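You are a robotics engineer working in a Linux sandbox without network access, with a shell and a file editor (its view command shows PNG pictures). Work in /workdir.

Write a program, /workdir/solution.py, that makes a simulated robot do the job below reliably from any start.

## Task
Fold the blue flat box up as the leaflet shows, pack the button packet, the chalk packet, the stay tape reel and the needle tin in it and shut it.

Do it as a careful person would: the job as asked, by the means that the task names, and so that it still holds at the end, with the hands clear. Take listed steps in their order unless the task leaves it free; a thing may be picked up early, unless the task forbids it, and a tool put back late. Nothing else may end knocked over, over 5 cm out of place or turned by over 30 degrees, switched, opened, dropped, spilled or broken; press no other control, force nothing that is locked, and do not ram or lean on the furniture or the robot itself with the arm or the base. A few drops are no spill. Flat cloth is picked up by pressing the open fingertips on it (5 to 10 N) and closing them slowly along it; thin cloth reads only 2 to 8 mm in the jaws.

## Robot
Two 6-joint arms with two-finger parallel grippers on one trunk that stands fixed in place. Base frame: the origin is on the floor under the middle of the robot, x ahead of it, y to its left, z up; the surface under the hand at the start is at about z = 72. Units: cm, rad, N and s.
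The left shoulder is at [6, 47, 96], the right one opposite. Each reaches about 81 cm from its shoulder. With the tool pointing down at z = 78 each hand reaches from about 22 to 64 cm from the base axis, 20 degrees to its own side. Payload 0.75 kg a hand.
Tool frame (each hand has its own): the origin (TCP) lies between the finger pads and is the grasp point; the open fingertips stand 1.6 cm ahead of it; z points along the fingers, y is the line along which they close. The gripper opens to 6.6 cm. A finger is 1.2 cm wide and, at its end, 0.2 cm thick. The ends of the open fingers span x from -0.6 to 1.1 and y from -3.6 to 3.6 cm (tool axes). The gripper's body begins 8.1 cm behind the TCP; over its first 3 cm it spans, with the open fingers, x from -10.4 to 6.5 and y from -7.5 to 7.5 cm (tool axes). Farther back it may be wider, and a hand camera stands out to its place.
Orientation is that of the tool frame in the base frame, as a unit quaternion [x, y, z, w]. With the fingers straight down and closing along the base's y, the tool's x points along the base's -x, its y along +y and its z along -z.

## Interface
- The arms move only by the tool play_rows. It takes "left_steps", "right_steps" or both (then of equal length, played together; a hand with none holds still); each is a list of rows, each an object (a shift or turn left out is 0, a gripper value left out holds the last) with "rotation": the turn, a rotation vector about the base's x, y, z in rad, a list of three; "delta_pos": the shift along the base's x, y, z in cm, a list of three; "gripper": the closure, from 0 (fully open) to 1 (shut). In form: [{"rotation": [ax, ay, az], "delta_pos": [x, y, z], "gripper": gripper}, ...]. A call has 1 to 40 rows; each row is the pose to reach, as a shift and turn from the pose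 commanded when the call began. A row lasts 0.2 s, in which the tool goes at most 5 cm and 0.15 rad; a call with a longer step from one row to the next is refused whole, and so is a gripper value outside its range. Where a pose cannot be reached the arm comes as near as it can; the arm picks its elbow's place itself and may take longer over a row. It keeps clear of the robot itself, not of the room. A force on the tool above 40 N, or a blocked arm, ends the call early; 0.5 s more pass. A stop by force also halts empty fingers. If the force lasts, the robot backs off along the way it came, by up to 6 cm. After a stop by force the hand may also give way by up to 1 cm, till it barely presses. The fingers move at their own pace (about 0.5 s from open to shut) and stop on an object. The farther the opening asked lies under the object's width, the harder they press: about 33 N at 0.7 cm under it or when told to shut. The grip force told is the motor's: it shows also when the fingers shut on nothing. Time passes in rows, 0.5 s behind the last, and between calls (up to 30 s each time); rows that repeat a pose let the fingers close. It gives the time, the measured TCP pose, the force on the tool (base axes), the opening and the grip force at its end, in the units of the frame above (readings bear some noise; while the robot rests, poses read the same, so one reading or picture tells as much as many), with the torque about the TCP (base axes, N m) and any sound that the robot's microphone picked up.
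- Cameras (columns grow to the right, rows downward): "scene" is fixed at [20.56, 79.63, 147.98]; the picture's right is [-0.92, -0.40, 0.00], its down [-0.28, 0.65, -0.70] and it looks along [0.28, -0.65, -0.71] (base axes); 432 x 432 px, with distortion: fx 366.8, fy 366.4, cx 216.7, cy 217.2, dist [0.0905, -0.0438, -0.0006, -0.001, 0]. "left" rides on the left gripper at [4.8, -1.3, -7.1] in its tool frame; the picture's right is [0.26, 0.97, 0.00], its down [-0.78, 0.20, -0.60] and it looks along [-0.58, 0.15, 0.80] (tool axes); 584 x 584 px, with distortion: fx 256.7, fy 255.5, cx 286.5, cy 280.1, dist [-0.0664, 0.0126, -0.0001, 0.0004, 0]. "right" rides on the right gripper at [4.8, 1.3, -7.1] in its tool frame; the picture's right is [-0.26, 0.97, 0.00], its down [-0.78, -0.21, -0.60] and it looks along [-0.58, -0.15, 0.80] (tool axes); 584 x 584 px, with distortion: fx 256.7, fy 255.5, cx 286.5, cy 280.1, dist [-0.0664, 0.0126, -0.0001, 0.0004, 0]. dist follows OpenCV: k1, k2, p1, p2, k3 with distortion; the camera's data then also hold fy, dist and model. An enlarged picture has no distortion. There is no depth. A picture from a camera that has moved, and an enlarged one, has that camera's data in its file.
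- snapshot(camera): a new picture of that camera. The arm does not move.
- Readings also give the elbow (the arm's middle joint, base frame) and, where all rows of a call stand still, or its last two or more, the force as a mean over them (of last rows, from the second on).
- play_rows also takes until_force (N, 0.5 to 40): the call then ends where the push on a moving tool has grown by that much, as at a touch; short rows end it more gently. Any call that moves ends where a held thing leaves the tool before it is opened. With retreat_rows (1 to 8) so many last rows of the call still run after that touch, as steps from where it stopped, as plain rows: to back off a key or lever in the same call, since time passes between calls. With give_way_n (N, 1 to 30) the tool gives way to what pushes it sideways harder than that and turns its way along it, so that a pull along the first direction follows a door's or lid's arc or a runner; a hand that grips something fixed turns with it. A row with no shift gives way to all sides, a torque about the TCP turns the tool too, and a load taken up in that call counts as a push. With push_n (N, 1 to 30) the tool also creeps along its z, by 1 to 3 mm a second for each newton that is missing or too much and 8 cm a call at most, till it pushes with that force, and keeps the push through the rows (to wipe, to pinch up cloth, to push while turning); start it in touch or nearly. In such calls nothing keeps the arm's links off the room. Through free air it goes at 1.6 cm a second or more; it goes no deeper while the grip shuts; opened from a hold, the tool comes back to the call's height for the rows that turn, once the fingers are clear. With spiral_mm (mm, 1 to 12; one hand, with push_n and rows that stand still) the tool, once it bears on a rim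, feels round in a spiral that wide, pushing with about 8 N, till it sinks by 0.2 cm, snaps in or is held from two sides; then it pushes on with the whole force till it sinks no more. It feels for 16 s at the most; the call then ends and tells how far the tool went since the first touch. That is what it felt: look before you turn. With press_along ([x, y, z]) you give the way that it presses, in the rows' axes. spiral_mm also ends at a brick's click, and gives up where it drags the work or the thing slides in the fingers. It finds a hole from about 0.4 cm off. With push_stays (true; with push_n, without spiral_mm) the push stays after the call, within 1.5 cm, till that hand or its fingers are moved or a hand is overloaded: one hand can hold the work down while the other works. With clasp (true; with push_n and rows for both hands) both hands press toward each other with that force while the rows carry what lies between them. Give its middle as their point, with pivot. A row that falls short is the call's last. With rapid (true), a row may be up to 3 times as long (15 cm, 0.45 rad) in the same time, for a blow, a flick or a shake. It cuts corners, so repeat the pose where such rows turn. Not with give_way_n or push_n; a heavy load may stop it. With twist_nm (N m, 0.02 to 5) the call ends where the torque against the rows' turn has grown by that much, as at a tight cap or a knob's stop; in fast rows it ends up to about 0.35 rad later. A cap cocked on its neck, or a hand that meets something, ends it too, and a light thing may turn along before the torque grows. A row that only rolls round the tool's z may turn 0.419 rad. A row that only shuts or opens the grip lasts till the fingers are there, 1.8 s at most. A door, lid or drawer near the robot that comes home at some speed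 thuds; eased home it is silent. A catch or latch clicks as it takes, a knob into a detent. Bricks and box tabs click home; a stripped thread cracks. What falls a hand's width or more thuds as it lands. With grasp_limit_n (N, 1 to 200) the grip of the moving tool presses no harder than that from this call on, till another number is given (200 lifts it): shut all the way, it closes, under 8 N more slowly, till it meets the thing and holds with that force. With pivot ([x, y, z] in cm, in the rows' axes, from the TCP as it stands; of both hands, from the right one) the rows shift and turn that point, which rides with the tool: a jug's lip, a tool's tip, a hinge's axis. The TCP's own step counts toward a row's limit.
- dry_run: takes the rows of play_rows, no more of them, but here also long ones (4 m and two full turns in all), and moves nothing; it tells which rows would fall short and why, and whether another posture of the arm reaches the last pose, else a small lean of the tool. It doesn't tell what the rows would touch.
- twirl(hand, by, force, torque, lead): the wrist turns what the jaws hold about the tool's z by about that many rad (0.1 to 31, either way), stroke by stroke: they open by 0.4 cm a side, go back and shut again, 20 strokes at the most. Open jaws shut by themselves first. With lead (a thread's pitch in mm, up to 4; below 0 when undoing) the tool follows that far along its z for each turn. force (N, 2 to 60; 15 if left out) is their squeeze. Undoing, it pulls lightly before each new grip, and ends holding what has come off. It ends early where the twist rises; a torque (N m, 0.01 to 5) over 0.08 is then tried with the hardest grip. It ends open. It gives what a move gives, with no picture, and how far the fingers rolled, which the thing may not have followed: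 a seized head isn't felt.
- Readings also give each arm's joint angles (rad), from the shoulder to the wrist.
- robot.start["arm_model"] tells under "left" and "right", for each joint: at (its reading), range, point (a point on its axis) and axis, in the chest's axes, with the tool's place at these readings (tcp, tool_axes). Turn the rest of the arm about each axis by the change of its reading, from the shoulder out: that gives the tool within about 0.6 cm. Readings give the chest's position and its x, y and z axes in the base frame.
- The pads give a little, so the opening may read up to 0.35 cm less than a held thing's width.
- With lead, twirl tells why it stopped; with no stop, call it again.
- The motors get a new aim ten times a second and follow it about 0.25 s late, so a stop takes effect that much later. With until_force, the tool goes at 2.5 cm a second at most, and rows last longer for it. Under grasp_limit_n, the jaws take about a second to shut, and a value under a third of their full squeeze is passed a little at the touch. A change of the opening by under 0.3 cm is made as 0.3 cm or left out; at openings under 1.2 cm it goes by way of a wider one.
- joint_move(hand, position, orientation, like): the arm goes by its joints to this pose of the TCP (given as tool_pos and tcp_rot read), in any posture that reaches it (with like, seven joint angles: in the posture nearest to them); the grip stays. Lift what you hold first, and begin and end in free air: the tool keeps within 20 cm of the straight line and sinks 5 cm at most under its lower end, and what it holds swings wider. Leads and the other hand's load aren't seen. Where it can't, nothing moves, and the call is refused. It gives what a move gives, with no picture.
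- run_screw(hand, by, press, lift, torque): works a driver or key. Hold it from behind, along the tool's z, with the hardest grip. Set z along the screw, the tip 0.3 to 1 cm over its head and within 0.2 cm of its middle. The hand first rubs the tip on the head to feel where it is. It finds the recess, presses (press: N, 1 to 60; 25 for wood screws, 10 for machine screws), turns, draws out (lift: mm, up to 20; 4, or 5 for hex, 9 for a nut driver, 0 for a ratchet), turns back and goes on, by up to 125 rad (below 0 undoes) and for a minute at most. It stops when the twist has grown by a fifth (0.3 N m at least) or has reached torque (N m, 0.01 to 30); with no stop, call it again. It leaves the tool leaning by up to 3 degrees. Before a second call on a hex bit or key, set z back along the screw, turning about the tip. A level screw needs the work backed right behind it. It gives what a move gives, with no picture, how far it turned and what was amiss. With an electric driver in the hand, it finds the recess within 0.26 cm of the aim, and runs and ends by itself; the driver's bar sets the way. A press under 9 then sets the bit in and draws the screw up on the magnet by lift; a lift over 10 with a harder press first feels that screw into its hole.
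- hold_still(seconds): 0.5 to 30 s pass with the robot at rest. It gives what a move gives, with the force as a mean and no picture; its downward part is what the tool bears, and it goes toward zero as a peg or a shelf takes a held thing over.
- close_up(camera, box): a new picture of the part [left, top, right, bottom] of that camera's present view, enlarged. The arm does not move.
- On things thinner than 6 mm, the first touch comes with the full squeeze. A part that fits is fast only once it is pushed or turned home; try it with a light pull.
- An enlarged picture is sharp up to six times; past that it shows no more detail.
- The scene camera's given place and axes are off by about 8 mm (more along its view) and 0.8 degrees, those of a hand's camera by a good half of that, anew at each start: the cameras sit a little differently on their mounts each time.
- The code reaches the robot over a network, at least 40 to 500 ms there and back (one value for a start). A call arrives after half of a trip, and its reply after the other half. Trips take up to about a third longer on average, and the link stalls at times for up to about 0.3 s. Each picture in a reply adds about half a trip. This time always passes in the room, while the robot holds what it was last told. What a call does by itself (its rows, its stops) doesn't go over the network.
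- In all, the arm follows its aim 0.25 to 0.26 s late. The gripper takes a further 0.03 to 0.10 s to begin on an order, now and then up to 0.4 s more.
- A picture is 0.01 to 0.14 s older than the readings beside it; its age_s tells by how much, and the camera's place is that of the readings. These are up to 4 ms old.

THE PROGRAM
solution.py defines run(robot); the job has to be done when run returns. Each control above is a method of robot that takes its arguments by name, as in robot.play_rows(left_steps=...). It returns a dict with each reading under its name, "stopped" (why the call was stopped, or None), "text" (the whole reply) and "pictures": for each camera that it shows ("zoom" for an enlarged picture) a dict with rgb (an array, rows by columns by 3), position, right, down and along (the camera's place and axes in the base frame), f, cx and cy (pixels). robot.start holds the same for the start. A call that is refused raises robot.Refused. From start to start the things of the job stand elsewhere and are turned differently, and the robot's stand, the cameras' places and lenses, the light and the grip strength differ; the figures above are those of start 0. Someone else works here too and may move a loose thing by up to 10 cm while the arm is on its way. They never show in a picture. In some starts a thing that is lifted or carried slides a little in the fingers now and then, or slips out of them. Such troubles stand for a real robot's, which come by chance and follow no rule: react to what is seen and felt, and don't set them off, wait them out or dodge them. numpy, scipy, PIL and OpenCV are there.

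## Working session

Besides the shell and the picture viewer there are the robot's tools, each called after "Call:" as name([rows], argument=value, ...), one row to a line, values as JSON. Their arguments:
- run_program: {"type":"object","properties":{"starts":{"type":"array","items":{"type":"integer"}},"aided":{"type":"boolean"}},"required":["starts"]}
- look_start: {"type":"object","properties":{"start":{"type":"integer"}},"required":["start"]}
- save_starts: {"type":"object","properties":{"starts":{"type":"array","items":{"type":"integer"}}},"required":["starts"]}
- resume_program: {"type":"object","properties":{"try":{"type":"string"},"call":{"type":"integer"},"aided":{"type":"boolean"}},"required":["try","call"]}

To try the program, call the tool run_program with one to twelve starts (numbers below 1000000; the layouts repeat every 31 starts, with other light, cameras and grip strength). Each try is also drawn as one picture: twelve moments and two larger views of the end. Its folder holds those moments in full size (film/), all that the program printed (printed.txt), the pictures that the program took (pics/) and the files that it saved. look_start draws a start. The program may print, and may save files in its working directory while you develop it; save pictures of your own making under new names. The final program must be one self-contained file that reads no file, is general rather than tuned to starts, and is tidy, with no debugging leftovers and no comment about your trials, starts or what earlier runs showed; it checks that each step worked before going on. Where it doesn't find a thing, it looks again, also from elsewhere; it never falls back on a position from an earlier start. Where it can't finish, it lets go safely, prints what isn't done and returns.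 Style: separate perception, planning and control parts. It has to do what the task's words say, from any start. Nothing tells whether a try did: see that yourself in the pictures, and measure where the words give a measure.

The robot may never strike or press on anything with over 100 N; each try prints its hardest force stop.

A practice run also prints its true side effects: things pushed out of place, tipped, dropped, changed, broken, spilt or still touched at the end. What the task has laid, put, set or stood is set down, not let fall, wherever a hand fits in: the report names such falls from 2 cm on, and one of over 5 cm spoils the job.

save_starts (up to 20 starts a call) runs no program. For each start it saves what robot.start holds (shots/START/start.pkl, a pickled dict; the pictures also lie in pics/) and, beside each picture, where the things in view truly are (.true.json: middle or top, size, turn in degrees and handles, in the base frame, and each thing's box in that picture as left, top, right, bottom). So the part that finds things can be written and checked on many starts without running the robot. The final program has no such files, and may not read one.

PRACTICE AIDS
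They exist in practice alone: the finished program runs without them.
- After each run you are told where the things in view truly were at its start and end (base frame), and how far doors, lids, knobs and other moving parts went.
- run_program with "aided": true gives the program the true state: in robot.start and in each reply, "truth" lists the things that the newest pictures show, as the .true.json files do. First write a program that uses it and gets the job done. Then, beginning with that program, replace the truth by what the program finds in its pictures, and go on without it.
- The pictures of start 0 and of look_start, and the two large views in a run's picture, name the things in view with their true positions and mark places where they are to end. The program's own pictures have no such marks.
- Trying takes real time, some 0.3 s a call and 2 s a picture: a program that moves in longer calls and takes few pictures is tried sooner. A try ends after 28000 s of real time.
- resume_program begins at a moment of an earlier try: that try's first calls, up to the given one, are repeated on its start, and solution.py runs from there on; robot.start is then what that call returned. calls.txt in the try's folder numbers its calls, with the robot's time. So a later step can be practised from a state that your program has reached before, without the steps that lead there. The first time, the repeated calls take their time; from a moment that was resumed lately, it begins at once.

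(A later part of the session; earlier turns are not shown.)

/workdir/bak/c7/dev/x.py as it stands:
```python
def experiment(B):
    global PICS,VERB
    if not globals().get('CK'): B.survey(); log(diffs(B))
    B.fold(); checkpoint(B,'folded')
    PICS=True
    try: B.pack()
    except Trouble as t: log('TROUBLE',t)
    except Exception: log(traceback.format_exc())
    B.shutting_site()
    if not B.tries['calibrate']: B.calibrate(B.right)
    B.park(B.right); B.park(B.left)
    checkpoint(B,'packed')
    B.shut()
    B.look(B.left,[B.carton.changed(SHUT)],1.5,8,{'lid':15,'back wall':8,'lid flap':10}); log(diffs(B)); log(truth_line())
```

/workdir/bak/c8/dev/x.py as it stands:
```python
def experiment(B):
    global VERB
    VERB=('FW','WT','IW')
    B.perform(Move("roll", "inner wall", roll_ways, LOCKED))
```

```bash
cd /workdir && ./sheet.py zzz | cut -c1-200
```

```text
  #409 l glide/desce tip [ 0.25 -9.62  9.74] el 79 B [0.41 0.43]0 F [0. 0. 2.] M [0.1 0.  0. ] w 2.0 | FW=41 WT=59 IW=2
  #410 l glide/settl tip [-0.21 -9.68  8.92] el 80 B [0.41 0.43]0 F [-2.  1.  1.] M [-0. -0. -0.] w 2.0 | FW=41 WT=59 IW=2
  #411 l glide/settl tip [-0.07 -9.77  9.02] el 80 B [0.41 0.43]0 F [-3.  2.  0.] M [ 0. -0.  0.] w 2.0 | FW=41 WT=59 IW=2
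  #412 l glide/take tip [  0.12 -10.33   6.22] el 80 B [0.41 0.43]0 F [-1.  2.  1.] M [0. 0. 0.] w 2.0 | FW=41 WT=59 IW=2
  #413 l play/take tip [  0.02 -10.32   6.21] el 80 B [0.42 0.52]0 F [-1.  1.  1.] M [-0.  -0.2  0.1] w 0.18 | FW=40 WT=59 IW=1
  #414 l play/lead tip [ 0.07 -7.89  6.92] el 49 B [0.39 0.23]1 F [ 1. -1.  2.] M [0.1 0.  0. ] w 0.18 | FW=59 WT=69 IW=2
  #415 l play/lead tip [-0.26 -4.62  5.74] el 17 B [-0.1   1.29]0 F [-2. -1.  2.] M [ 0.2 -0.  -0.1] w 0.18 | FW=77 WT=81 IW=5
  #416 l press/lead tip [-0.18 -4.67  5.64] el 17 B [0.1  1.26]0 F [-2.  0.  5.] M [ 0.1 -0.2  0.1] w 0.18 | FW=77 WT=81 IW=5
  #417 l press/lead tip [-0.16 -4.68  5.6 ] el 16 B [0.1  1.26]0 F [-4.  0.  9.] M [-0.1 -0.2  0.1] w 0.18 | FW=76 WT=83 IW=5
  #418 l press/lead tip [-0.17 -4.67  5.56] el 16 B [0.1  1.26]0 F [ 0. -1.  9.] M [-0.3 -0.2  0.2] w 0.18 | FW=76 WT=83 IW=5
  #419 l play/roll tip [-0.3  -4.24  4.09] el 22 B [0.01 1.37]0 F [2. 1. 5.] M [-0.3 -0.  -0. ] w 1.77 | FW=74 WT=97 IW=8
  #420 l play/roll tip [-0.29 -3.7   3.91] el 45 B [0.01 1.37]0 F [-2.  1. 11.] M [-0.4  0.1 -0.1] w 2.65 | FW=74 WT=96 IW=10
  #421 l play/roll tip [-0.   -3.23  4.35] el 71 B [0.2  1.25]0 F [-4.  1. 18.] M [-0.4  0.3 -0.1] w 3.07 | FW=74 WT=94 IW=12
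  #422 l play/roll tip [ 0.03 -3.16  4.92] el 88 B [0.2  1.25]0 F [-10.   1.  25.] M [-0.5  0.3  0. ] w 2.96 | FW=74 WT=93 IW=15
  #423 l unloa/perfo tip [-0.36 -3.13  5.  ] el 87 B [-0.09  1.39]0 F [ 2. -0.  6.] M [-0.1  0.   0.1] w 2.96 | FW=74 WT=96 IW=10
  #424 l grip/perfo tip [-0.39 -3.11  5.04] el 87 B [-0.1   0.38]0 F [3. 1. 7.] M [-0.2 -0.   0. ] w 4.94 | FW=74 WT=96 IW=10
  #425 l glide/leave tip [-1.39 -3.04  8.01] el 86 B [-0.92  2.99]0 F [ 0. -0. -3.] M [ 0.  -0.1  0.1] w 4.97 | FW=56 WT=61 IW=2
  #426 l glide/leave tip [-0.33 -3.49 12.11] el 87 B [-0.92  2.99]0 F [-0.  1. -2.] M [-0.1 -0.  -0. ] w 6.55 | FW=52 WT=59 IW=2
m18 #406 roll IW e(0, 0.87) MISHAP:roll/perform v2:0.92 (37.6,39.6,5)[0.4,0.4,0] FW53 WT59 LS87/84 LFE90 LBE86 RS86 RFE89 RBE88
end #25 clock 860.8 real 45

/workdir/runs/071_start67 0
```

```bash
cd /workdir && ls && wc -l src/*.py dev/*.py && cat dev/x.py && cat dev/pk.py
```

```text
bak
dev
lg.sh
mk.py
mk.sh
pics
runs
sheet.py
shots
solution.py
src
start0
tmp
   113 src/a_base.py
   140 src/b_carton.py
    93 src/c_robot.py
   172 src/d_vision.py
   137 src/e_tracker.py
   129 src/f_search.py
    51 src/g_table.py
    48 src/g_tt_things.py
   142 src/h_reach.py
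   110 src/i_sites.py
   379 src/j_moves.py
   149 src/k_arm.py
   205 src/l_packing.py
   163 src/m_bench.py
   192 src/n_folder.py
   325 src/o_packer.py
   154 dev/common.py
   154 dev/common_old.py
   108 dev/dev.py
    10 dev/e1.py
    17 dev/e2.py
    25 dev/e3.py
    26 dev/e4.py
    25 dev/e5.py
    20 dev/e6.py
    18 dev/kin.py
    96 dev/lab.py
    14 dev/off.py
    29 dev/over.py
    53 dev/pk.py
    44 dev/pry.py
     5 dev/x.py
    25 dev/x1.py
  3371 total
def experiment(B):
    global VERB
    VERB=("FW","WT","IW")
    B.perform(Move("roll", "inner wall", roll_ways, LOCKED)); return
    whole(B)
ITEMS=('button packet','needle tin','chalk packet','stay tape reel')
def item_truth(n):
    t=TRUTH.get(n); return f"T({t['centre'][0]},{t['centre'][1]},{t['centre'][2]} y{t['yaw']:.0f} t{t['tilt']}){'' if n in FRESH else '?'}" if t else ''
_find=TopView.find; SC=[0]
def find(V,item):
    r=_find(V,item); SC[0]=r[1]; return r
TopView.find=find
_spot=Packer.spot; SAVED=[None]
def spot(B,item,picture,middle,radius):
    r=_spot(B,item,picture,middle,radius); t=TRUTH.get(item.name)
    log(f"  #{B.body.robot._n-1+OFFSET[0]} spot {item.name[:6]} {picture.camera[0]} r{radius:.0f} {SC[0]:.2f}",(f"at {item.pose.p.round(1)} err {(item.pose.p+[0,0,.85]-t['centre']).round(1) if t else ''} {'' if item.is_round or not t else round(wrap_deg(2*(item.pose.yaw-t['yaw']))/2)} {'IN %s'%item.place.p.round(1) if item.place else ''}" if r else 'NO '+item_truth(item.name)))
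    if SAVED[0] is not picture and (PICS or not r or SC[0]<.75): SAVED[0]=picture; save(picture.rgb,'spot_'+item.name[:4])
    return r
Packer.spot=spot; PICS=False
_transfer=Packer.transfer
def transfer(B,item,arm,way):
    checkpoint(B,f't{B.count:02d}',quiet=True); B.count+=1; NOTE[:]=[]
    log(f"t{B.count-1:02d} #{B.body.robot._n-1+OFFSET[0]} {item.name} {arm.hand} lean {np.degrees(np.arccos(-way.poses[0].R[2,2])):.0f} e{way.merit(arm.linkage,B.room)[1][0]:.2f} to {B.carton.pose.inverse()(way.foot.p).round(1)}")
    try: _transfer(B,item,arm,way)
    finally: log('   ',' '.join(NOTE),item_truth(item.name),diffs(B))
Packer.transfer=transfer
_cal=Packer.calibrate
def calibrate(B,arm):
    _cal(B,arm); log(f"#{B.body.robot._n-1+OFFSET[0]} calibrated",np.degrees(B.tracker.offsets(arm.hand)).round(1),B.tracker.errors[BLOCK[arm.hand]][6:9].round(2),'sd',np.degrees(np.sqrt(np.diag(B.tracker.cov)[BLOCK[arm.hand]][:6])).round(2),diffs(B))
Packer.calibrate=calibrate
def nr(B): return f"#{B.body.robot._n-1+OFFSET[0]}"
def lid_truth(): return ' '.join(f"{ABBR[n]}={TRUTH[n]['now']:.0f}{'' if n in FRESH else '?'}" for n in ('back wall','lid','lid flap','left lid wing','right lid wing') if n in TRUTH and 'now' in TRUTH[n])
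def lid_est(B): return ' '.join(f"{ABBR[n]}{B.carton.angles[n]:.0f}" for n in ('back wall','lid','lid flap'))
_see=Job.see_lid; _close=Job.close_lid; _press_lid=Job.press_lid; _let=Bench.let_go; _trace=Job.trace; _fc=follow_carton; TR=[]
def follow_carton(prior,pictures):
    r=_fc(prior,pictures); TR.append((r,pictures)); del TR[:-3]; return r
def see_lid(B,cartons,pictures):
    _see(B,cartons,pictures); log('  ',nr(B),'see',[f"{lid_slope(t.carton):.0f}:{rim_share(t,p):.2f}+{rim_share(t,p,'lid'):.2f}" for t,p in TR[-len(cartons):]],lid_est(B),'|',lid_truth())
    for p in TR[-1][1][-2:]: save(draw(p,B.tracker.camera(p)[0],B.carton),'see')
def trace(B,arm,keys,step):
    for k in keys:
        _trace(B,arm,[k],step); NOTE.append(f"{TRUTH['lid']['now']+TRUTH['back wall']['now']:.0f}/{TRUTH['lid flap']['now']:.0f}{'' if 'lid flap' in FRESH else '?'}" if 'lid' in TRUTH else '')
def close_lid(B):
    checkpoint(B,f'c{B.count:02d}',quiet=True); B.count+=1; NOTE[:]=[]; log(f'c{B.count-1:02d}',nr(B),'close')
    try: _close(B)
    finally:
        log('   ',' '.join(NOTE)); log('   ',f'v{LAST[0]}:{LAST[1]:.2f}',lid_est(B),'|',lid_truth(),diffs(B)[:32])
        for p in TR[-1][1][-2:]: save(draw(p,B.tracker.camera(p)[0],B.carton),'shut')
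def press_lid(B):
    _press_lid(B); log(nr(B),'press lid',lid_est(B),'|',lid_truth())
def let_go(B):
    log(nr(B),'LET GO',sys.exc_info()[1]); _let(B)
Job.see_lid=see_lid; Job.close_lid=close_lid; Job.press_lid=press_lid; Bench.let_go=let_go; Job.trace=trace
def whole(B):
    if not globals().get('CK'): B.survey(); log(diffs(B))
    if not any(i.pose for i in B.items): B.persist(B.fold); checkpoint(B,'folded')
    if not all(i.place for i in B.items): B.persist(B.pack); checkpoint(B,'packed')
    B.persist(B.shut); log('undone',B.undone())
```

```bash
cd /workdir && cat src/n_folder.py
```

```text
# ---------------------------------------------------------------- control: folding

class Mishap(Exception):
    """A handling broke off; it may be tried again after a new look."""


class Folder(Bench):
    """Folds the blank up with the left hand, move by move, looking after each at what it has done."""

    MOST_TRIES = {"pry": 14, "pinch": 8, "roll": 6, "squeeze": 7, "press": 7, "drag": 8}
    # For each stage of a pry: the forces down and inward on the carton, and the share of the squeeze.
    PRY_LOADS = [(25, 6, 0.9), (27, 6, 1.0), (27, 6, 1.0), (25, 4, 0.9), (21, 2, 0.7), (17, 0, 0.6)]
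    PRY_SQUEEZES = (14, 12, 17)

    def __init__(self, robot):
        super().__init__(robot)
        self.tries = Counter()

    @property
    def locked(self):
        """The double wall's two tabs click as they go home."""
        return self.tries["press", "wall top"] >= (1 if self.body.clicks >= 2 else 5)

    def fold(self):
        while move := next_move(self.carton, self.tries, self.locked, self.room, self.left.linkage, self.left.joints):
            self.perform(move)

    def perform(self, move):
        arm = self.left
        if self.tries[move.key] >= (25 if move.goal else self.MOST_TRIES[move.skill]):
            raise Trouble(f"the {move.name} would not go where it should")
        way = self.reach(arm, move.plan)
        if way is None:
            return
        self.tries[move.key] += 1
        before = self.carton
        try:
            getattr(self, move.skill)(arm, way)
        except Mishap:
            arm.unload()
            arm.grip(arm.opening + 2.0, grasp_limit_n=200)
            self.leave(arm, 4.0)
        after = before.changed(move.outcome, move.goal)
        spreads = {name: 3.0 for name in FOLDS if before.angles[name] > 3}
        spreads.update({name: 8 + 0.3 * abs(angle - before.angles[name]) for name, angle in move.outcome.items()})
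        if move.outcome is LOCKED:
            spreads.update({name: 12.0 for name in lineage("inner wall")})
        halfway = before.changed(SPRUNG) if move.outcome is LOCKED else between(before, after, 0.5)
        self.look(arm, [after, halfway, before], 1.5, 8, spreads)

    @staticmethod
    def play(arm, poses, openings=None, **options):
        if not arm.play(poses, openings, **options):
            raise Mishap

    def descend(self, arm, way, pose, opening):
        """From over the way's start to this pose just short of the carton."""
        if not arm.glide(way.hover, pose, opening=opening, grasp_limit_n=200):
            raise Mishap
        arm.settle(pose, 0.15, 2)

    def pry(self, arm, way):
        axis, holding = way.crease.R[:, 1], 25 * EZ + 6 * way.crease.R[:, 0]

        def lean(degrees, closing=0.0):
            over = Pose.about(arm.fingertip(-way.flip), -axis * np.radians(degrees))
            pose = over @ arm.loaded(0.6 * (arm.force - holding))
            return pose.shifted(-way.flip * pose.R[:, 1] * closing / 2)

        opening = way.openings[0] + 0.5
        above = pry_pose(way.crease, way.inset, way.leans[0] + 1.3, opening, way.flip, 0.4)
        self.descend(arm, way, above, opening)
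        self.play(arm, [above.shifted(-0.65 * EZ)] * 2)
        arm.press(holding, 3.5)
        flat = way.states[0].angles[way.name] < 8
        for _ in range(5 * flat):
            if arm.torque @ axis > 0.25:
                break
            self.play(arm, [lean(0.9)])
        squeeze = self.PRY_SQUEEZES[(self.tries["pry", way.name] - 1) % len(self.PRY_SQUEEZES)]
        self.play(arm, [arm.pose], opening - 1.8, grasp_limit_n=9)
        for _ in range(7 * flat):
            if arm.torque @ axis < 0.12:
                break
            self.play(arm, [lean(-0.55)])
        seat = arm.opening - way.openings[0]
        for stage, (down, inward, share) in enumerate(self.PRY_LOADS):
            holding, width = down * EZ + inward * way.crease.R[:, 0], way.openings[stage + 1] + seat
            step = lean(way.leans[stage + 1] - way.leans[stage], way.openings[stage] - way.openings[stage + 1])
            self.play(arm, [step], width - 1.6, grasp_limit_n=share * squeeze)
            if arm.opening < width - 1.0:
                break
        else:
            arm.wait(4)
        arm.play([arm.loaded(arm.force).shifted(0.3 * EZ)] * 2)
        clear = arm.pose.shifted(0.5 * EZ + 0.5 * way.flip * arm.pose.R[:, 1])
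        arm.play([clear] * 2, min(FULL_OPENING, arm.opening + 1.4), grasp_limit_n=200)
        self.leave(arm, 5.0)

    def take(self, arm, way):
        """Slip the fingers round the panel's rim and shut them."""
        entry, first = way.poses[0], way.poses[1].shifted(0.1 * EZ)
        self.descend(arm, way, entry.shifted(-(way.hold.depth + 0.8) * entry.R[:, 2]), way.opening)
        if not arm.glide(entry, step=1.0):
            raise Mishap
        if way.scoops:
            raised = first.shifted(way.flip * first.R[:, 1] * (way.opening - CARD) / 2)
            poses = [entry.toward(raised, k / 3) for k in (1, 2, 3)] + [raised.toward(first, k / 3) for k in (1, 2, 3)]
            self.play(arm, poses + [first] * 2, way.opening * np.array([1, 1, 1, 0.66, 0.33, 0, 0, 0]))
        else:
            self.play(arm, [first] * 3, 0.0)
        if arm.opening < 0.08 + way.hold.thickness / 2:
            raise Mishap

    def lead(self, arm, way):
        """Lead the pinched panel along the way's legs, keeping the carton pressed to the table where they ask."""
        lift = 0.1
        for leg in way.legs:
            lift = lift if leg.lift is None else leg.lift
            count = len(leg.states) - 1
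            for indices in np.array_split(np.arange(1, count + 1), max(1, round(count / leg.stage))):
                poses = [way.hold.pose(leg.states[index], way.flip).shifted(lift * EZ) for index in indices]
                self.play(arm, poses + poses[-1:], holding=True)
                if arm.opening < 0.08:
                    raise Mishap
                if leg.bear is not None:
                    lift += np.clip((arm.force[2] - leg.bear) / 30, -0.3, 0.4)
            if leg.press:
                arm.press(leg.press * EZ, 3.5)
            if leg.pause:
                arm.wait(leg.pause)
                if arm.force[2] > 10:
                    arm.unload()

    def pinch(self, arm, way):
        self.take(arm, way)
        self.lead(arm, way)
        arm.play([arm.pose] * 3, 2.2 + way.hold.thickness)
        self.leave(arm, way.hold.depth + 1.5)

    def drag(self, arm, way):
        self.descend(arm, way, way.poses[0].shifted(0.4 * EZ), 5.0)
        self.play(arm, [way.poses[0].shifted(-0.1 * EZ)] * 2)
        arm.press(14 * EZ, 4)
        for pose in way.poses[2::2] + way.poses[-1:] * 3:
            aim = Pose([*pose.p[:2], arm.pose.p[2] + np.clip((arm.force[2] - 14) / 30, -0.3, 0.3)], pose.R)
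            if not arm.glide(aim, step=1.0):
                raise Mishap
        arm.unload()
        self.leave(arm, 2.0)

    def roll(self, arm, way):
        self.body.clicks = self.tries["press", "wall top"] = self.tries["squeeze", "inner wall"] = 0
        self.take(arm, way)
        self.lead(arm, way)
        for last, (finger, *key) in zip(way.keys, way.keys[1:]):
            count = int(max(abs(key[1] - last[2]) / 6, abs(key[2] - last[3]) / 0.4, 2)) + 1
            rows = list(zip(*(np.linspace(a, b, count + 1)[1:] for a, b in zip(last[1:], key))))
            rows += rows[-1:] * 2
            self.play(arm, [fork_pose(way.crease, way.flip, finger, *row) for row in rows], [row[-1] for row in rows])
            if arm.force[2] > 24:
                raise Mishap
        self.clamp(arm, way)

    def squeeze(self, arm, way):
        self.descend(arm, way, way.poses[0].shifted(5.2 * EZ), 5.0)
        if not arm.glide(way.poses[0], step=1.0):
            raise Mishap
        self.clamp(arm, way)

    def clamp(self, arm, way):
        """Squeeze the foot of the double wall and rock the hand: the tabs slide over the floor and into their slots."""
        def rocked(degrees):
            return fork_pose(way.crease, way.flip, 1, (CARD / 2, 1.1), 90 + degrees, 1.2)

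        self.play(arm, [rocked(0)] * 3, 0.0)
        for rock in (9, -4, 11, -4):
            if arm.opening > 0.95:
                self.play(arm, [Pose.about(way.crease.p, way.crease.R[:, 1] * np.radians(rock)) @ rocked(0)] * 3)
        self.play(arm, [rocked(4)] * 3 + [rocked(-2)] + [rocked(-8)] * 3)
        arm.play([rocked(-8)] * 3 + [rocked(-3).shifted(EZ)], 2.8)
        self.leave(arm, 5.5)

    def press(self, arm, way):
        self.descend(arm, way, way.poses[0].shifted(0.1 * EZ), 1.5)
        self.play(arm, [way.poses[0].shifted(-0.6 * EZ)] * 2)
        for force in (12, 24):
            arm.press(force * EZ, 4.0)
        arm.unload()
        self.leave(arm, 2.0)
```

```bash
cd /workdir && cat src/j_moves.py
```

```text
# ---------------------------------------------------------------- planning: the folding moves

FLIPS = (1, -1)
LOWEST_PINCH, RAISED = 43.0, 33.0
SPRUNG = {"front wall": 52.0, "wall top": 58.0, "inner wall": 35.0, "left side": 85.0, "right side": 85.0}


def rest_after(peak, held=False):
    """The angle to which a crease springs back; it keeps more of a fold that is held for a while."""
    return max(0.0, (0.66 if held else 0.57) * (peak - 13))


def between(a, b, share):
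    return Carton(a.pose.toward(b.pose, share),
                  {name: a.angles[name] + share * (b.angles[name] - a.angles[name]) for name in FOLDS})


def morph(*cartons, step=6.0):
    """States that lead through the given ones, at most so many degrees apart."""
    states = [cartons[0]]
    for a, b in zip(cartons, cartons[1:]):
        change = max([abs(a.angles[name] - b.angles[name]) for name in FOLDS] + [6 * pose_gap(a.pose, b.pose)])
        states += [between(a, b, share) for share in np.linspace(0, 1, int(change / step) + 2)[1:]]
    return states


class Hold:
    """A pinch on a panel: the point of its rim, the way in from there, how deep, and any extra thickness."""

    def __init__(self, panel, rim, inward, depth, thickness=0.0):
        self.panel, self.depth, self.thickness = panel, depth, thickness
        self.rim, self.inward = np.array([*rim, thickness / 2]), unit([*inward, 0.0])

    def pose(self, carton, flip):
        return carton.placements()[self.panel] @ tool_at(self.rim + self.depth * self.inward, self.inward, flip * EZ)

    def point(self, carton):
        return carton.placements()[self.panel](self.rim)


def end_hold(name, depth):
    panel = PANELS[name]
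    return Hold(name, (panel.hinge + panel.length * panel.out)[:2], -panel.out[:2], depth)


def ear_hold(name):
    panel = PANELS[name]
    side = np.sign(panel.hinge[0])
    return Hold(name, (side * 13.7, panel.hinge[1] + 3.4 * panel.out[1]), (-side, 0), 2.0)


def wall_hold(depth):
    return Hold("front wall", (0, -12.1), (0, 1), depth, thickness=0.7)


class Leg:
    """A stretch of a pinched move: its states, the force to bear down with, and a press and a pause at its end."""

    def __init__(self, states, bear=None, lift=None, stage=5, press=None, pause=0.0):
        self.states, self.bear, self.lift, self.stage, self.press, self.pause = states, bear, lift, stage, press, pause


def pinch_way(carton, hold, flip, legs, beyond=(), **details):
    """Pinch the panel and lead it along the legs; one that lies lower than they begin is scooped up first."""
    states = [state for leg in legs for state in leg.states]
    first = hold.pose(states[0], flip)
    slant = np.linalg.norm(rotvec_of(first.R @ hold.pose(carton, flip).R.T))
    scoop = hold.depth * np.tan(slant) if slant > 0.1 else 0.0
    opening = 2.0 + hold.thickness + scoop
    aside = flip * first.R[:, 1] * (opening / 2 - 0.65 if scoop else 0.0)
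    entry = first.shifted(hold.point(carton) - hold.point(states[0]) + aside)
    poses = [entry] + [hold.pose(state, flip) for state in states] + [pose for pose, _ in beyond]
    return Way(poses, [carton] + states + [state for _, state in beyond], hold.depth + 3, hold=hold, flip=flip,
               legs=legs, opening=opening, scoops=scoop > 0, **details)


def pry_pose(crease, inset, lean, opening, flip, lift=0.0):
    """One fingertip stands on the parent panel by the crease, the other by the rim of the panel to be raised."""
    across, up = np.array([cosd(lean), 0, sind(lean)]), np.array([-sind(lean), 0, cosd(lean)])
    return crease @ tool_at(np.array([-inset, 0, CARD / 2 + lift]) + across * opening / 2, -up, flip * across)


def pry_course(length, inset, angle, leans):
    """The panel's angle and the fingers' opening at each lean, if its rim does not slip on the finger."""
    angles = np.arange(angle, 140.0, 0.5)
    span = np.array([inset + length * cosd(angles), length * sind(angles) - CARD / 2])
    seat = span[:, 0] @ [-sind(leans[0]), cosd(leans[0])]
    openings = np.sqrt(np.maximum((span ** 2).sum(0) - seat ** 2, 0.01))
    needed = np.maximum.accumulate(np.degrees(np.arctan2(span[1], span[0]) - np.arctan2(seat, openings)))
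    return np.interp(leans, needed, angles), np.interp(leans, needed, openings)


def pry_ways(carton, name):
    """Clamp the panel's rim against a finger that holds its parent down, and lean the hand over that finger."""
    crease, angle, length = carton.crease(name), carton.angles[name], PANELS[name].length
    inset = min(1.4, 5.6 - length) if angle < 8 else min(2.0, 5.9 - length * cosd(angle))
    ways = []
    for last, cost in ((45, 0.0), (34, 0.3)):
        leans = np.linspace(-np.degrees(CARD / (inset + length)) if angle < 8 else -0.7, last, 7)
        angles, openings = pry_course(length, inset, angle, leans)
        ways += [Way([pry_pose(crease, inset, *key, flip) for key in zip(leans, openings)],
                     [carton.changed({name: reached}) for reached in angles], cost=cost, name=name, crease=crease,
                     inset=inset, flip=flip, leans=leans, openings=openings) for flip in FLIPS]
    return ways


def entries(name, angle):
    """Angles at which a pinch may take a panel that lies at this one, each with its deepest hold and its cost."""
    length = PANELS[name].length
    options = [(max(angle, LOWEST_PINCH), 0.0)] + [(angle + slant, slant ** 2 / 4000) for slant in (22, 38)
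                                                   if angle + slant < 92]
    return [(end_hold(name, min(length - 1.4, (length * sind(angle) - 0.75) / sind(entry))), entry, cost)
            for entry, cost in options]


def bend_ways(carton, name, peak, pause=0.0):
    """Pinch a panel at its far rim and fold it to the peak, the table taking the load."""
    top = carton.changed({name: peak})
    rest = carton.changed({name: max(carton.angles[name], rest_after(peak, pause > 0), LOWEST_PINCH)})
    return [pinch_way(carton, hold, flip, [Leg(morph(carton.changed({name: entry}), top), bear=6, pause=pause),
                                           Leg(morph(top, rest), bear=5, stage=20)], cost=cost)
            for hold, entry, cost in entries(name, carton.angles[name]) for flip in FLIPS]


def ear_ways(carton, name, peak=156.0):
    """Twist an ear in; its side is leant out meanwhile, so that the carton digs in rather than turns along."""
    side, angle = PANELS[name].parent, carton.angles[name]
    leant = carton.changed({side: 66.0, name: angle + 15})
    top = leant.changed({name: peak})
    legs = [Leg(morph(carton, leant, top), bear=6, pause=15.0),
            Leg(morph(top, carton.changed({name: rest_after(peak - 10, True)})), bear=4, stage=20)]
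    return [pinch_way(carton, ear_hold(name), flip, legs) for flip in FLIPS]


def pitched(carton, wall, angle):
    """The tray tipped over a wall's crease, with that wall flat on the table."""
    crease = carton.crease(wall)
    return carton.changed({wall: angle}, Pose.about(crease.p, crease.R[:, 1] * np.radians(angle)) @ carton.pose)


def propped(carton, pitch, slope):
    """The tray tipped forward and raised, standing on the far end of its sloping front flaps."""
    crease = carton.crease("front wall")
    length = sum(PANELS[name].length for name in lineage("inner wall"))
    hinge = crease([length * (1 - cosd(slope)), 0, length * sind(slope)])
    tipped = Pose(hinge - crease.p) @ Pose.about(crease.p, crease.R[:, 1] * np.radians(pitch))
    return carton.changed({"front wall": pitch - slope}, tipped @ carton.pose)


def front_wall_ways(carton, peak=88.0):
    """Hold a side, stand the tray on the end of its front flaps and press it down, which folds the front wall up."""
    angle = carton.angles["front wall"]
    rise = [propped(carton, *key) for key in np.linspace((0, -angle), (45 + angle, 45), 9)]
    keys = np.vstack([np.linspace((45 + angle, 45), (peak - 6, 32), 8), np.linspace((peak - 6, 32), (peak, 0), 7)[1:]])
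    rest = rest_after(peak + 4, True)
    back = [pitched(carton, "front wall", pitch) for pitch in np.linspace(peak, rest, 5)]
    legs = [Leg(rise, stage=8), Leg([propped(carton, *key) for key in keys], stage=3, press=18, pause=10.0),
            Leg(back + [state.changed({"front wall": rest}) for state in (
                pitched(carton, "front wall", pitch) for pitch in np.linspace(rest, 0, 8)[1:])], lift=0.3, stage=20)]
    ways = []
    for name, side in (("left side", -1), ("right side", 1)):
        for slant in (35, 45):
            inward, depth = np.array([-side * cosd(slant), -sind(slant)]), 2.0 / cosd(slant)
            hold = Hold(name, np.array([side * 11.85, -5.9]) - depth * inward, inward, depth)
            ways += [pinch_way(carton, hold, flip, legs) for flip in FLIPS]
    return ways


def wall_top_fold_ways(carton):
    """Pinch the inner wall and the wall top as one, and fold them over against the sloping front wall."""
    wall = max(carton.angles["front wall"], 45.0)
    top = carton.changed({"front wall": 62.0, "wall top": 90.0, "inner wall": 0.0})
    rest = top.changed({"front wall": wall, "wall top": rest_after(85, True)})
    legs = [Leg(morph(carton, top), bear=9, lift=0.0, stage=4, pause=8.0), Leg(morph(top, rest), stage=20)]
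    return [pinch_way(carton, end_hold("inner wall", 5.0), flip, legs) for flip in FLIPS]


def back_wall_ways(carton, peak=88.0):
    """Hold the double wall and tip the tray up over the back wall, which stays on the table."""
    rest = rest_after(peak)
    rise = [pitched(carton, "back wall", pitch).changed({"back wall": max(pitch, carton.angles["back wall"])})
            for pitch in np.linspace(0, peak, 17)]
    back = [pitched(carton, "back wall", pitch).changed({"back wall": max(pitch, rest)})
            for pitch in np.linspace(peak, 0, 14)]
    legs = [Leg(rise[:4], stage=3), Leg(rise[3:], bear=12, stage=2, pause=15.0), Leg(back, lift=0.3, stage=20)]
    return [pinch_way(carton, wall_hold(3.2), flip, legs) for flip in FLIPS]


def fork_pose(crease, flip, finger, point, elevation, opening):
    """The outer (1) or inner (-1) fingertip is at the point (outward, up) of a section across the crease."""
    across = np.array([sind(elevation), 0, cosd(elevation)])
    middle = np.array([point[0], 0, point[1]]) - finger * across * opening / 2
    return crease @ tool_at(middle, [cosd(elevation), 0, -sind(elevation)], -flip * across)


def rolled_front(carton, total):
    """The upright front wall with its inner wall turned so far from lying flat."""
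    top = np.interp(total, [90, 160, 200, 240, 270], [0, 55, 72, 85, 90])
    return carton.changed({"front wall": 90.0, "wall top": top, "inner wall": total - 90 - top})


def on_inner_wall(total, out):
    """The point (outward, up) on the rolled inner wall's upper face, so far from its crease."""
    carton = rolled_front(Carton(Pose()), total)
    point = carton.placements()["inner wall"](PANELS["inner wall"].hinge + [0, -out, -CARD / 2])
    return carton.crease("front wall").inverse()(point)[[0, 2]]


# The pinch is eased into a push: finger at work, turn of the inner wall, place on it, tool's elevation, opening.
ROLL_KEYS = [(1, 163, 2.3, 17, 0.3), (1, 181, 2.3, 22, 1.6), (1, 187, 2.3, 45, 2.8), (1, 192, 2.3, 70, 3.1),
             (1, 197, 2.3, 92, 3.1), (1, 198, 2.3, 88, 0.0), (-1, 198, 2.5, 66, 0.0), (-1, 200, 2.5, 66, 2.6),
             (-1, 202, 2.5, 72, 5.8), (-1, 216, 2.9, 84, 5.0), (-1, 232, 3.5, 90, 3.6), (-1, 245, 4.2, 90, 2.7)]


def roll_ways(carton):
    """Pinch the inner wall, lead it over the ears, then push it down with one finger while the other backs the wall."""
    crease, over = carton.crease("front wall"), rolled_front(carton, ROLL_KEYS[0][1])
    legs = [Leg(morph(carton, over), lift=0.0, stage=5, press=11)]
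    ways = []
    for flip in FLIPS:
        keys = [(finger, on_inner_wall(total, out), elevation, opening)
                for finger, total, out, elevation, opening in ROLL_KEYS]
        beyond = [(fork_pose(crease, flip, *key), rolled_front(carton, row[1])) for key, row in zip(keys, ROLL_KEYS)]
        ways.append(pinch_way(carton, end_hold("inner wall", 2.15), flip, legs, beyond, keys=keys, crease=crease))
    return ways


def squeeze_ways(carton):
    """Straddle the double wall low down."""
    crease = carton.crease("front wall")
    return [Way([fork_pose(crease, flip, 1, (CARD / 2, 0.8), 90, 1.0)], [carton], 6.5, flip=flip, crease=crease)
            for flip in FLIPS]


def wall_top_ways(carton):
    """Stand both fingertips on the top of the double wall."""
    crease = carton.crease("front wall")
    return [Way([crease @ tool_at(np.array([-0.7, 0, 5.5]), -EZ, flip * EY)], [carton], 4.0) for flip in FLIPS]


def slid(carton, goal, about_yaw):
    """The carton's poses on the way to the goal, turning by about so much."""
    middle = rim_points(carton).mean(0)
    travel = (goal @ carton.pose.inverse())(middle) - middle
    yaw = about_yaw + wrap_deg(goal.yaw - carton.pose.yaw - about_yaw)
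    shares = np.linspace(0, 1, int(max(abs(yaw) / 6, np.linalg.norm(travel) / 1.5)) + 2)
    return [Pose(shift, R) @ carton.pose for R, shift in zip(*slide(carton, travel, yaw, shares))]


def carry_ways(carton, goal, yaw):
    """Slide the carton to the goal, holding it by the double wall or a raised side."""
    grips = [entry for name in SIDES if carton.angles[name] > RAISED for entry in entries(name, carton.angles[name])]
    if is_rolled(carton):
        grips = [(wall_hold(2.5), carton.angles["front wall"], -0.2)] + grips
    poses, ways = slid(carton, goal, yaw), []
    for hold, entry, cost in grips:
        low, upright = {hold.panel: entry}, {hold.panel: entry if entry > 72 else 85.0}
        legs = [Leg(morph(carton.changed(low), carton.changed(upright)), stage=20),
                Leg([carton.changed(upright, pose) for pose in poses], lift=0.3, stage=40),
                Leg(morph(carton.changed(upright, goal), carton.changed(low, goal)), lift=0.15, stage=20)]
        ways += [pinch_way(carton, hold, flip, legs, cost=cost, carrying=hold.pose(legs[1].states[0], flip))
                 for flip in FLIPS]
    return ways


def drag_ways(carton, goal, yaw):
    """Slide the blank to the goal, without turning it, by pressing on its floor."""
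    poses = slid(carton, goal, yaw)
    tools = [tool_at(EZ * CARD / 2, -EZ, across) for across in (EX, -EX, EY, -EY)]
    return [Way([pose @ tool for pose in poses], [carton.changed(pose=pose) for pose in poses],
                carrying=carton.pose @ tool) for tool in tools]


# ---------------------------------------------------------------- planning: the leaflet's steps

class Move:
    """One handling of the carton: the skill that does it, how to plan it, and the folds that it should leave."""

    def __init__(self, skill, name, plan, outcome, goal=None):
        self.skill, self.name, self.plan, self.outcome, self.goal = skill, name, plan, outcome, goal
        self.key = (skill, name)


def flap_moves(carton, tries, name, wanted, peak):
    """What a flap needs next; each try that falls short makes a little less do."""
    angle = carton.angles[name]
    if angle < RAISED:
        return [Move("pry", name, lambda c: pry_ways(c, name), {name: 20 if angle < 8 else 42})]
    if angle < wanted - 3 * tries["pinch", name]:
        return [Move("pinch", name, lambda c: bend_ways(c, name, peak, 30.0), {name: rest_after(peak, True)})]
    return []


def due_moves(carton, tries, locked):
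    """The moves, in any order, that the first unfinished step of the folding calls for."""
    angles = carton.angles
    if not is_rolled(carton):
        sides = [move for name in SIDES for move in flap_moves(carton, tries, name, 82, 141)]
        ears = [Move("pinch", name, lambda c, name=name: ear_ways(c, name), {name: 88}) for name in EARS
                if angles[name] < (86 if "back" in name else 78) - 3 * tries["pinch", name]]
        slope = sum(angles[name] for name in lineage("inner wall"))
        if slope < 30 and sides + ears:
            return sides or ears
        if slope < 36:
            return [Move("pinch", "front wall", front_wall_ways, {"front wall": 46})]
        if slope < angles["front wall"] + 22:
            return [Move("pinch", "wall top", wall_top_fold_ways, {"wall top": 45})]
        return [Move("roll", "inner wall", roll_ways, LOCKED)]
    if not locked and tries["press", "wall top"] > tries["squeeze", "inner wall"]:
        return [Move("squeeze", "inner wall", squeeze_ways, LOCKED)]
    if not locked:
        return [Move("press", "wall top", wall_top_ways, LOCKED)]
    flaps = [move for name in WINGS for move in flap_moves(carton, tries, name, 84, 141)]
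    flaps += flap_moves(carton, tries, "lid flap", 55, 110)
    if flaps and angles["back wall"] < 20:
        return flaps
    if angles["back wall"] < 28:
        return [Move("pinch", "back wall", back_wall_ways, {"back wall": 40})]
    return []


def foreseen(carton, tries, locked, first, count):
    """The first move and those likely to follow it, each with the carton as it will find it."""
    sequence, tries, move = [], tries.copy(), first
    while move and len(sequence) < count:
        sequence.append((move, carton))
        carton, locked = carton.changed(move.outcome), locked or move.skill == "press"
        tries[move.key] += 1
        due = due_moves(carton, tries, locked)
        move = min(due, key=lambda other: other.name != move.name, default=None)
    return sequence


def site_scores(sites, linkage, sequences):
    """Scores each site by how many moves of some sequence, from the first on, it suits."""
    scores = np.zeros(len(sites.yaws))
    for sequence in sequences:
        ease, score = np.ones(len(scores)), np.zeros(len(scores))
        for index, (move, carton) in enumerate(sequence):
            ease = np.minimum(ease, sites.ease(move.plan(carton), linkage, ease > 0.1))
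            score += np.clip(ease / 0.5, 0, 1) * (1.0 if index else 3.0)
        scores = np.maximum(scores, score)
    return scores


def relocation(carton, room, linkage, start, rate):
    """The move that takes the carton to the site that is rated best, or on the way there; None if there is none."""
    for skill, plan, sites in (("pinch", carry_ways, Sites(carton, room)), ("drag", drag_ways, Sites(carton, room, [0]))):
        tools = [way.carrying for way in plan(carton, carton.pose, 0) if easiest([way], linkage, room, start)[2] > 0]
        scores = rate(sites) if tools and len(sites.yaws) else np.zeros(1)
        if scores.max() < 0.5:
            continue
        best = np.argmax(scores - 0.005 * sites.distances())
        nearness = -0.01 * sites.distances(sites.travels[best], sites.yaws[best])
        merits = np.where(scores > 0.5, scores - 0.005 * sites.distances(), nearness)
        access = sites.access(tools, linkage)
        merits = np.where(access > 0.1, merits + np.minimum(access, 0.4), -np.inf)
        for index in np.argsort(-merits)[:8]:
            goal, yaw = sites.pose(index), sites.yaws[index]
            if access[index] > 0.1 and easiest(plan(carton, goal, yaw), linkage, room, start)[2] > 0.05:
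                return Move(skill, "floor", lambda c: plan(c, goal, yaw), {}, goal)
    return None


def next_move(carton, tries, locked, room, linkage, start):
    """The due move that is easiest where the carton lies, else a relocation; None when all folding is done."""
    due = due_moves(carton, tries, locked)
    if not due:
        return None
    eases = [easiest(move.plan(carton), linkage, room, start)[2] for move in due]
    move = next((move for move, ease in zip(due, eases) if ease > 0.2), None)
    if move is None:
        sequences = [foreseen(carton, tries, locked, first, 7) for first in due[:2]]
        move = relocation(carton, room, linkage, start, lambda sites: site_scores(sites, linkage, sequences))
    if move is None and max(eases) < 0:
        raise Trouble(f"there is no room to work on the {due[0].name}")
    return move or due[np.argmax(eases)]
```

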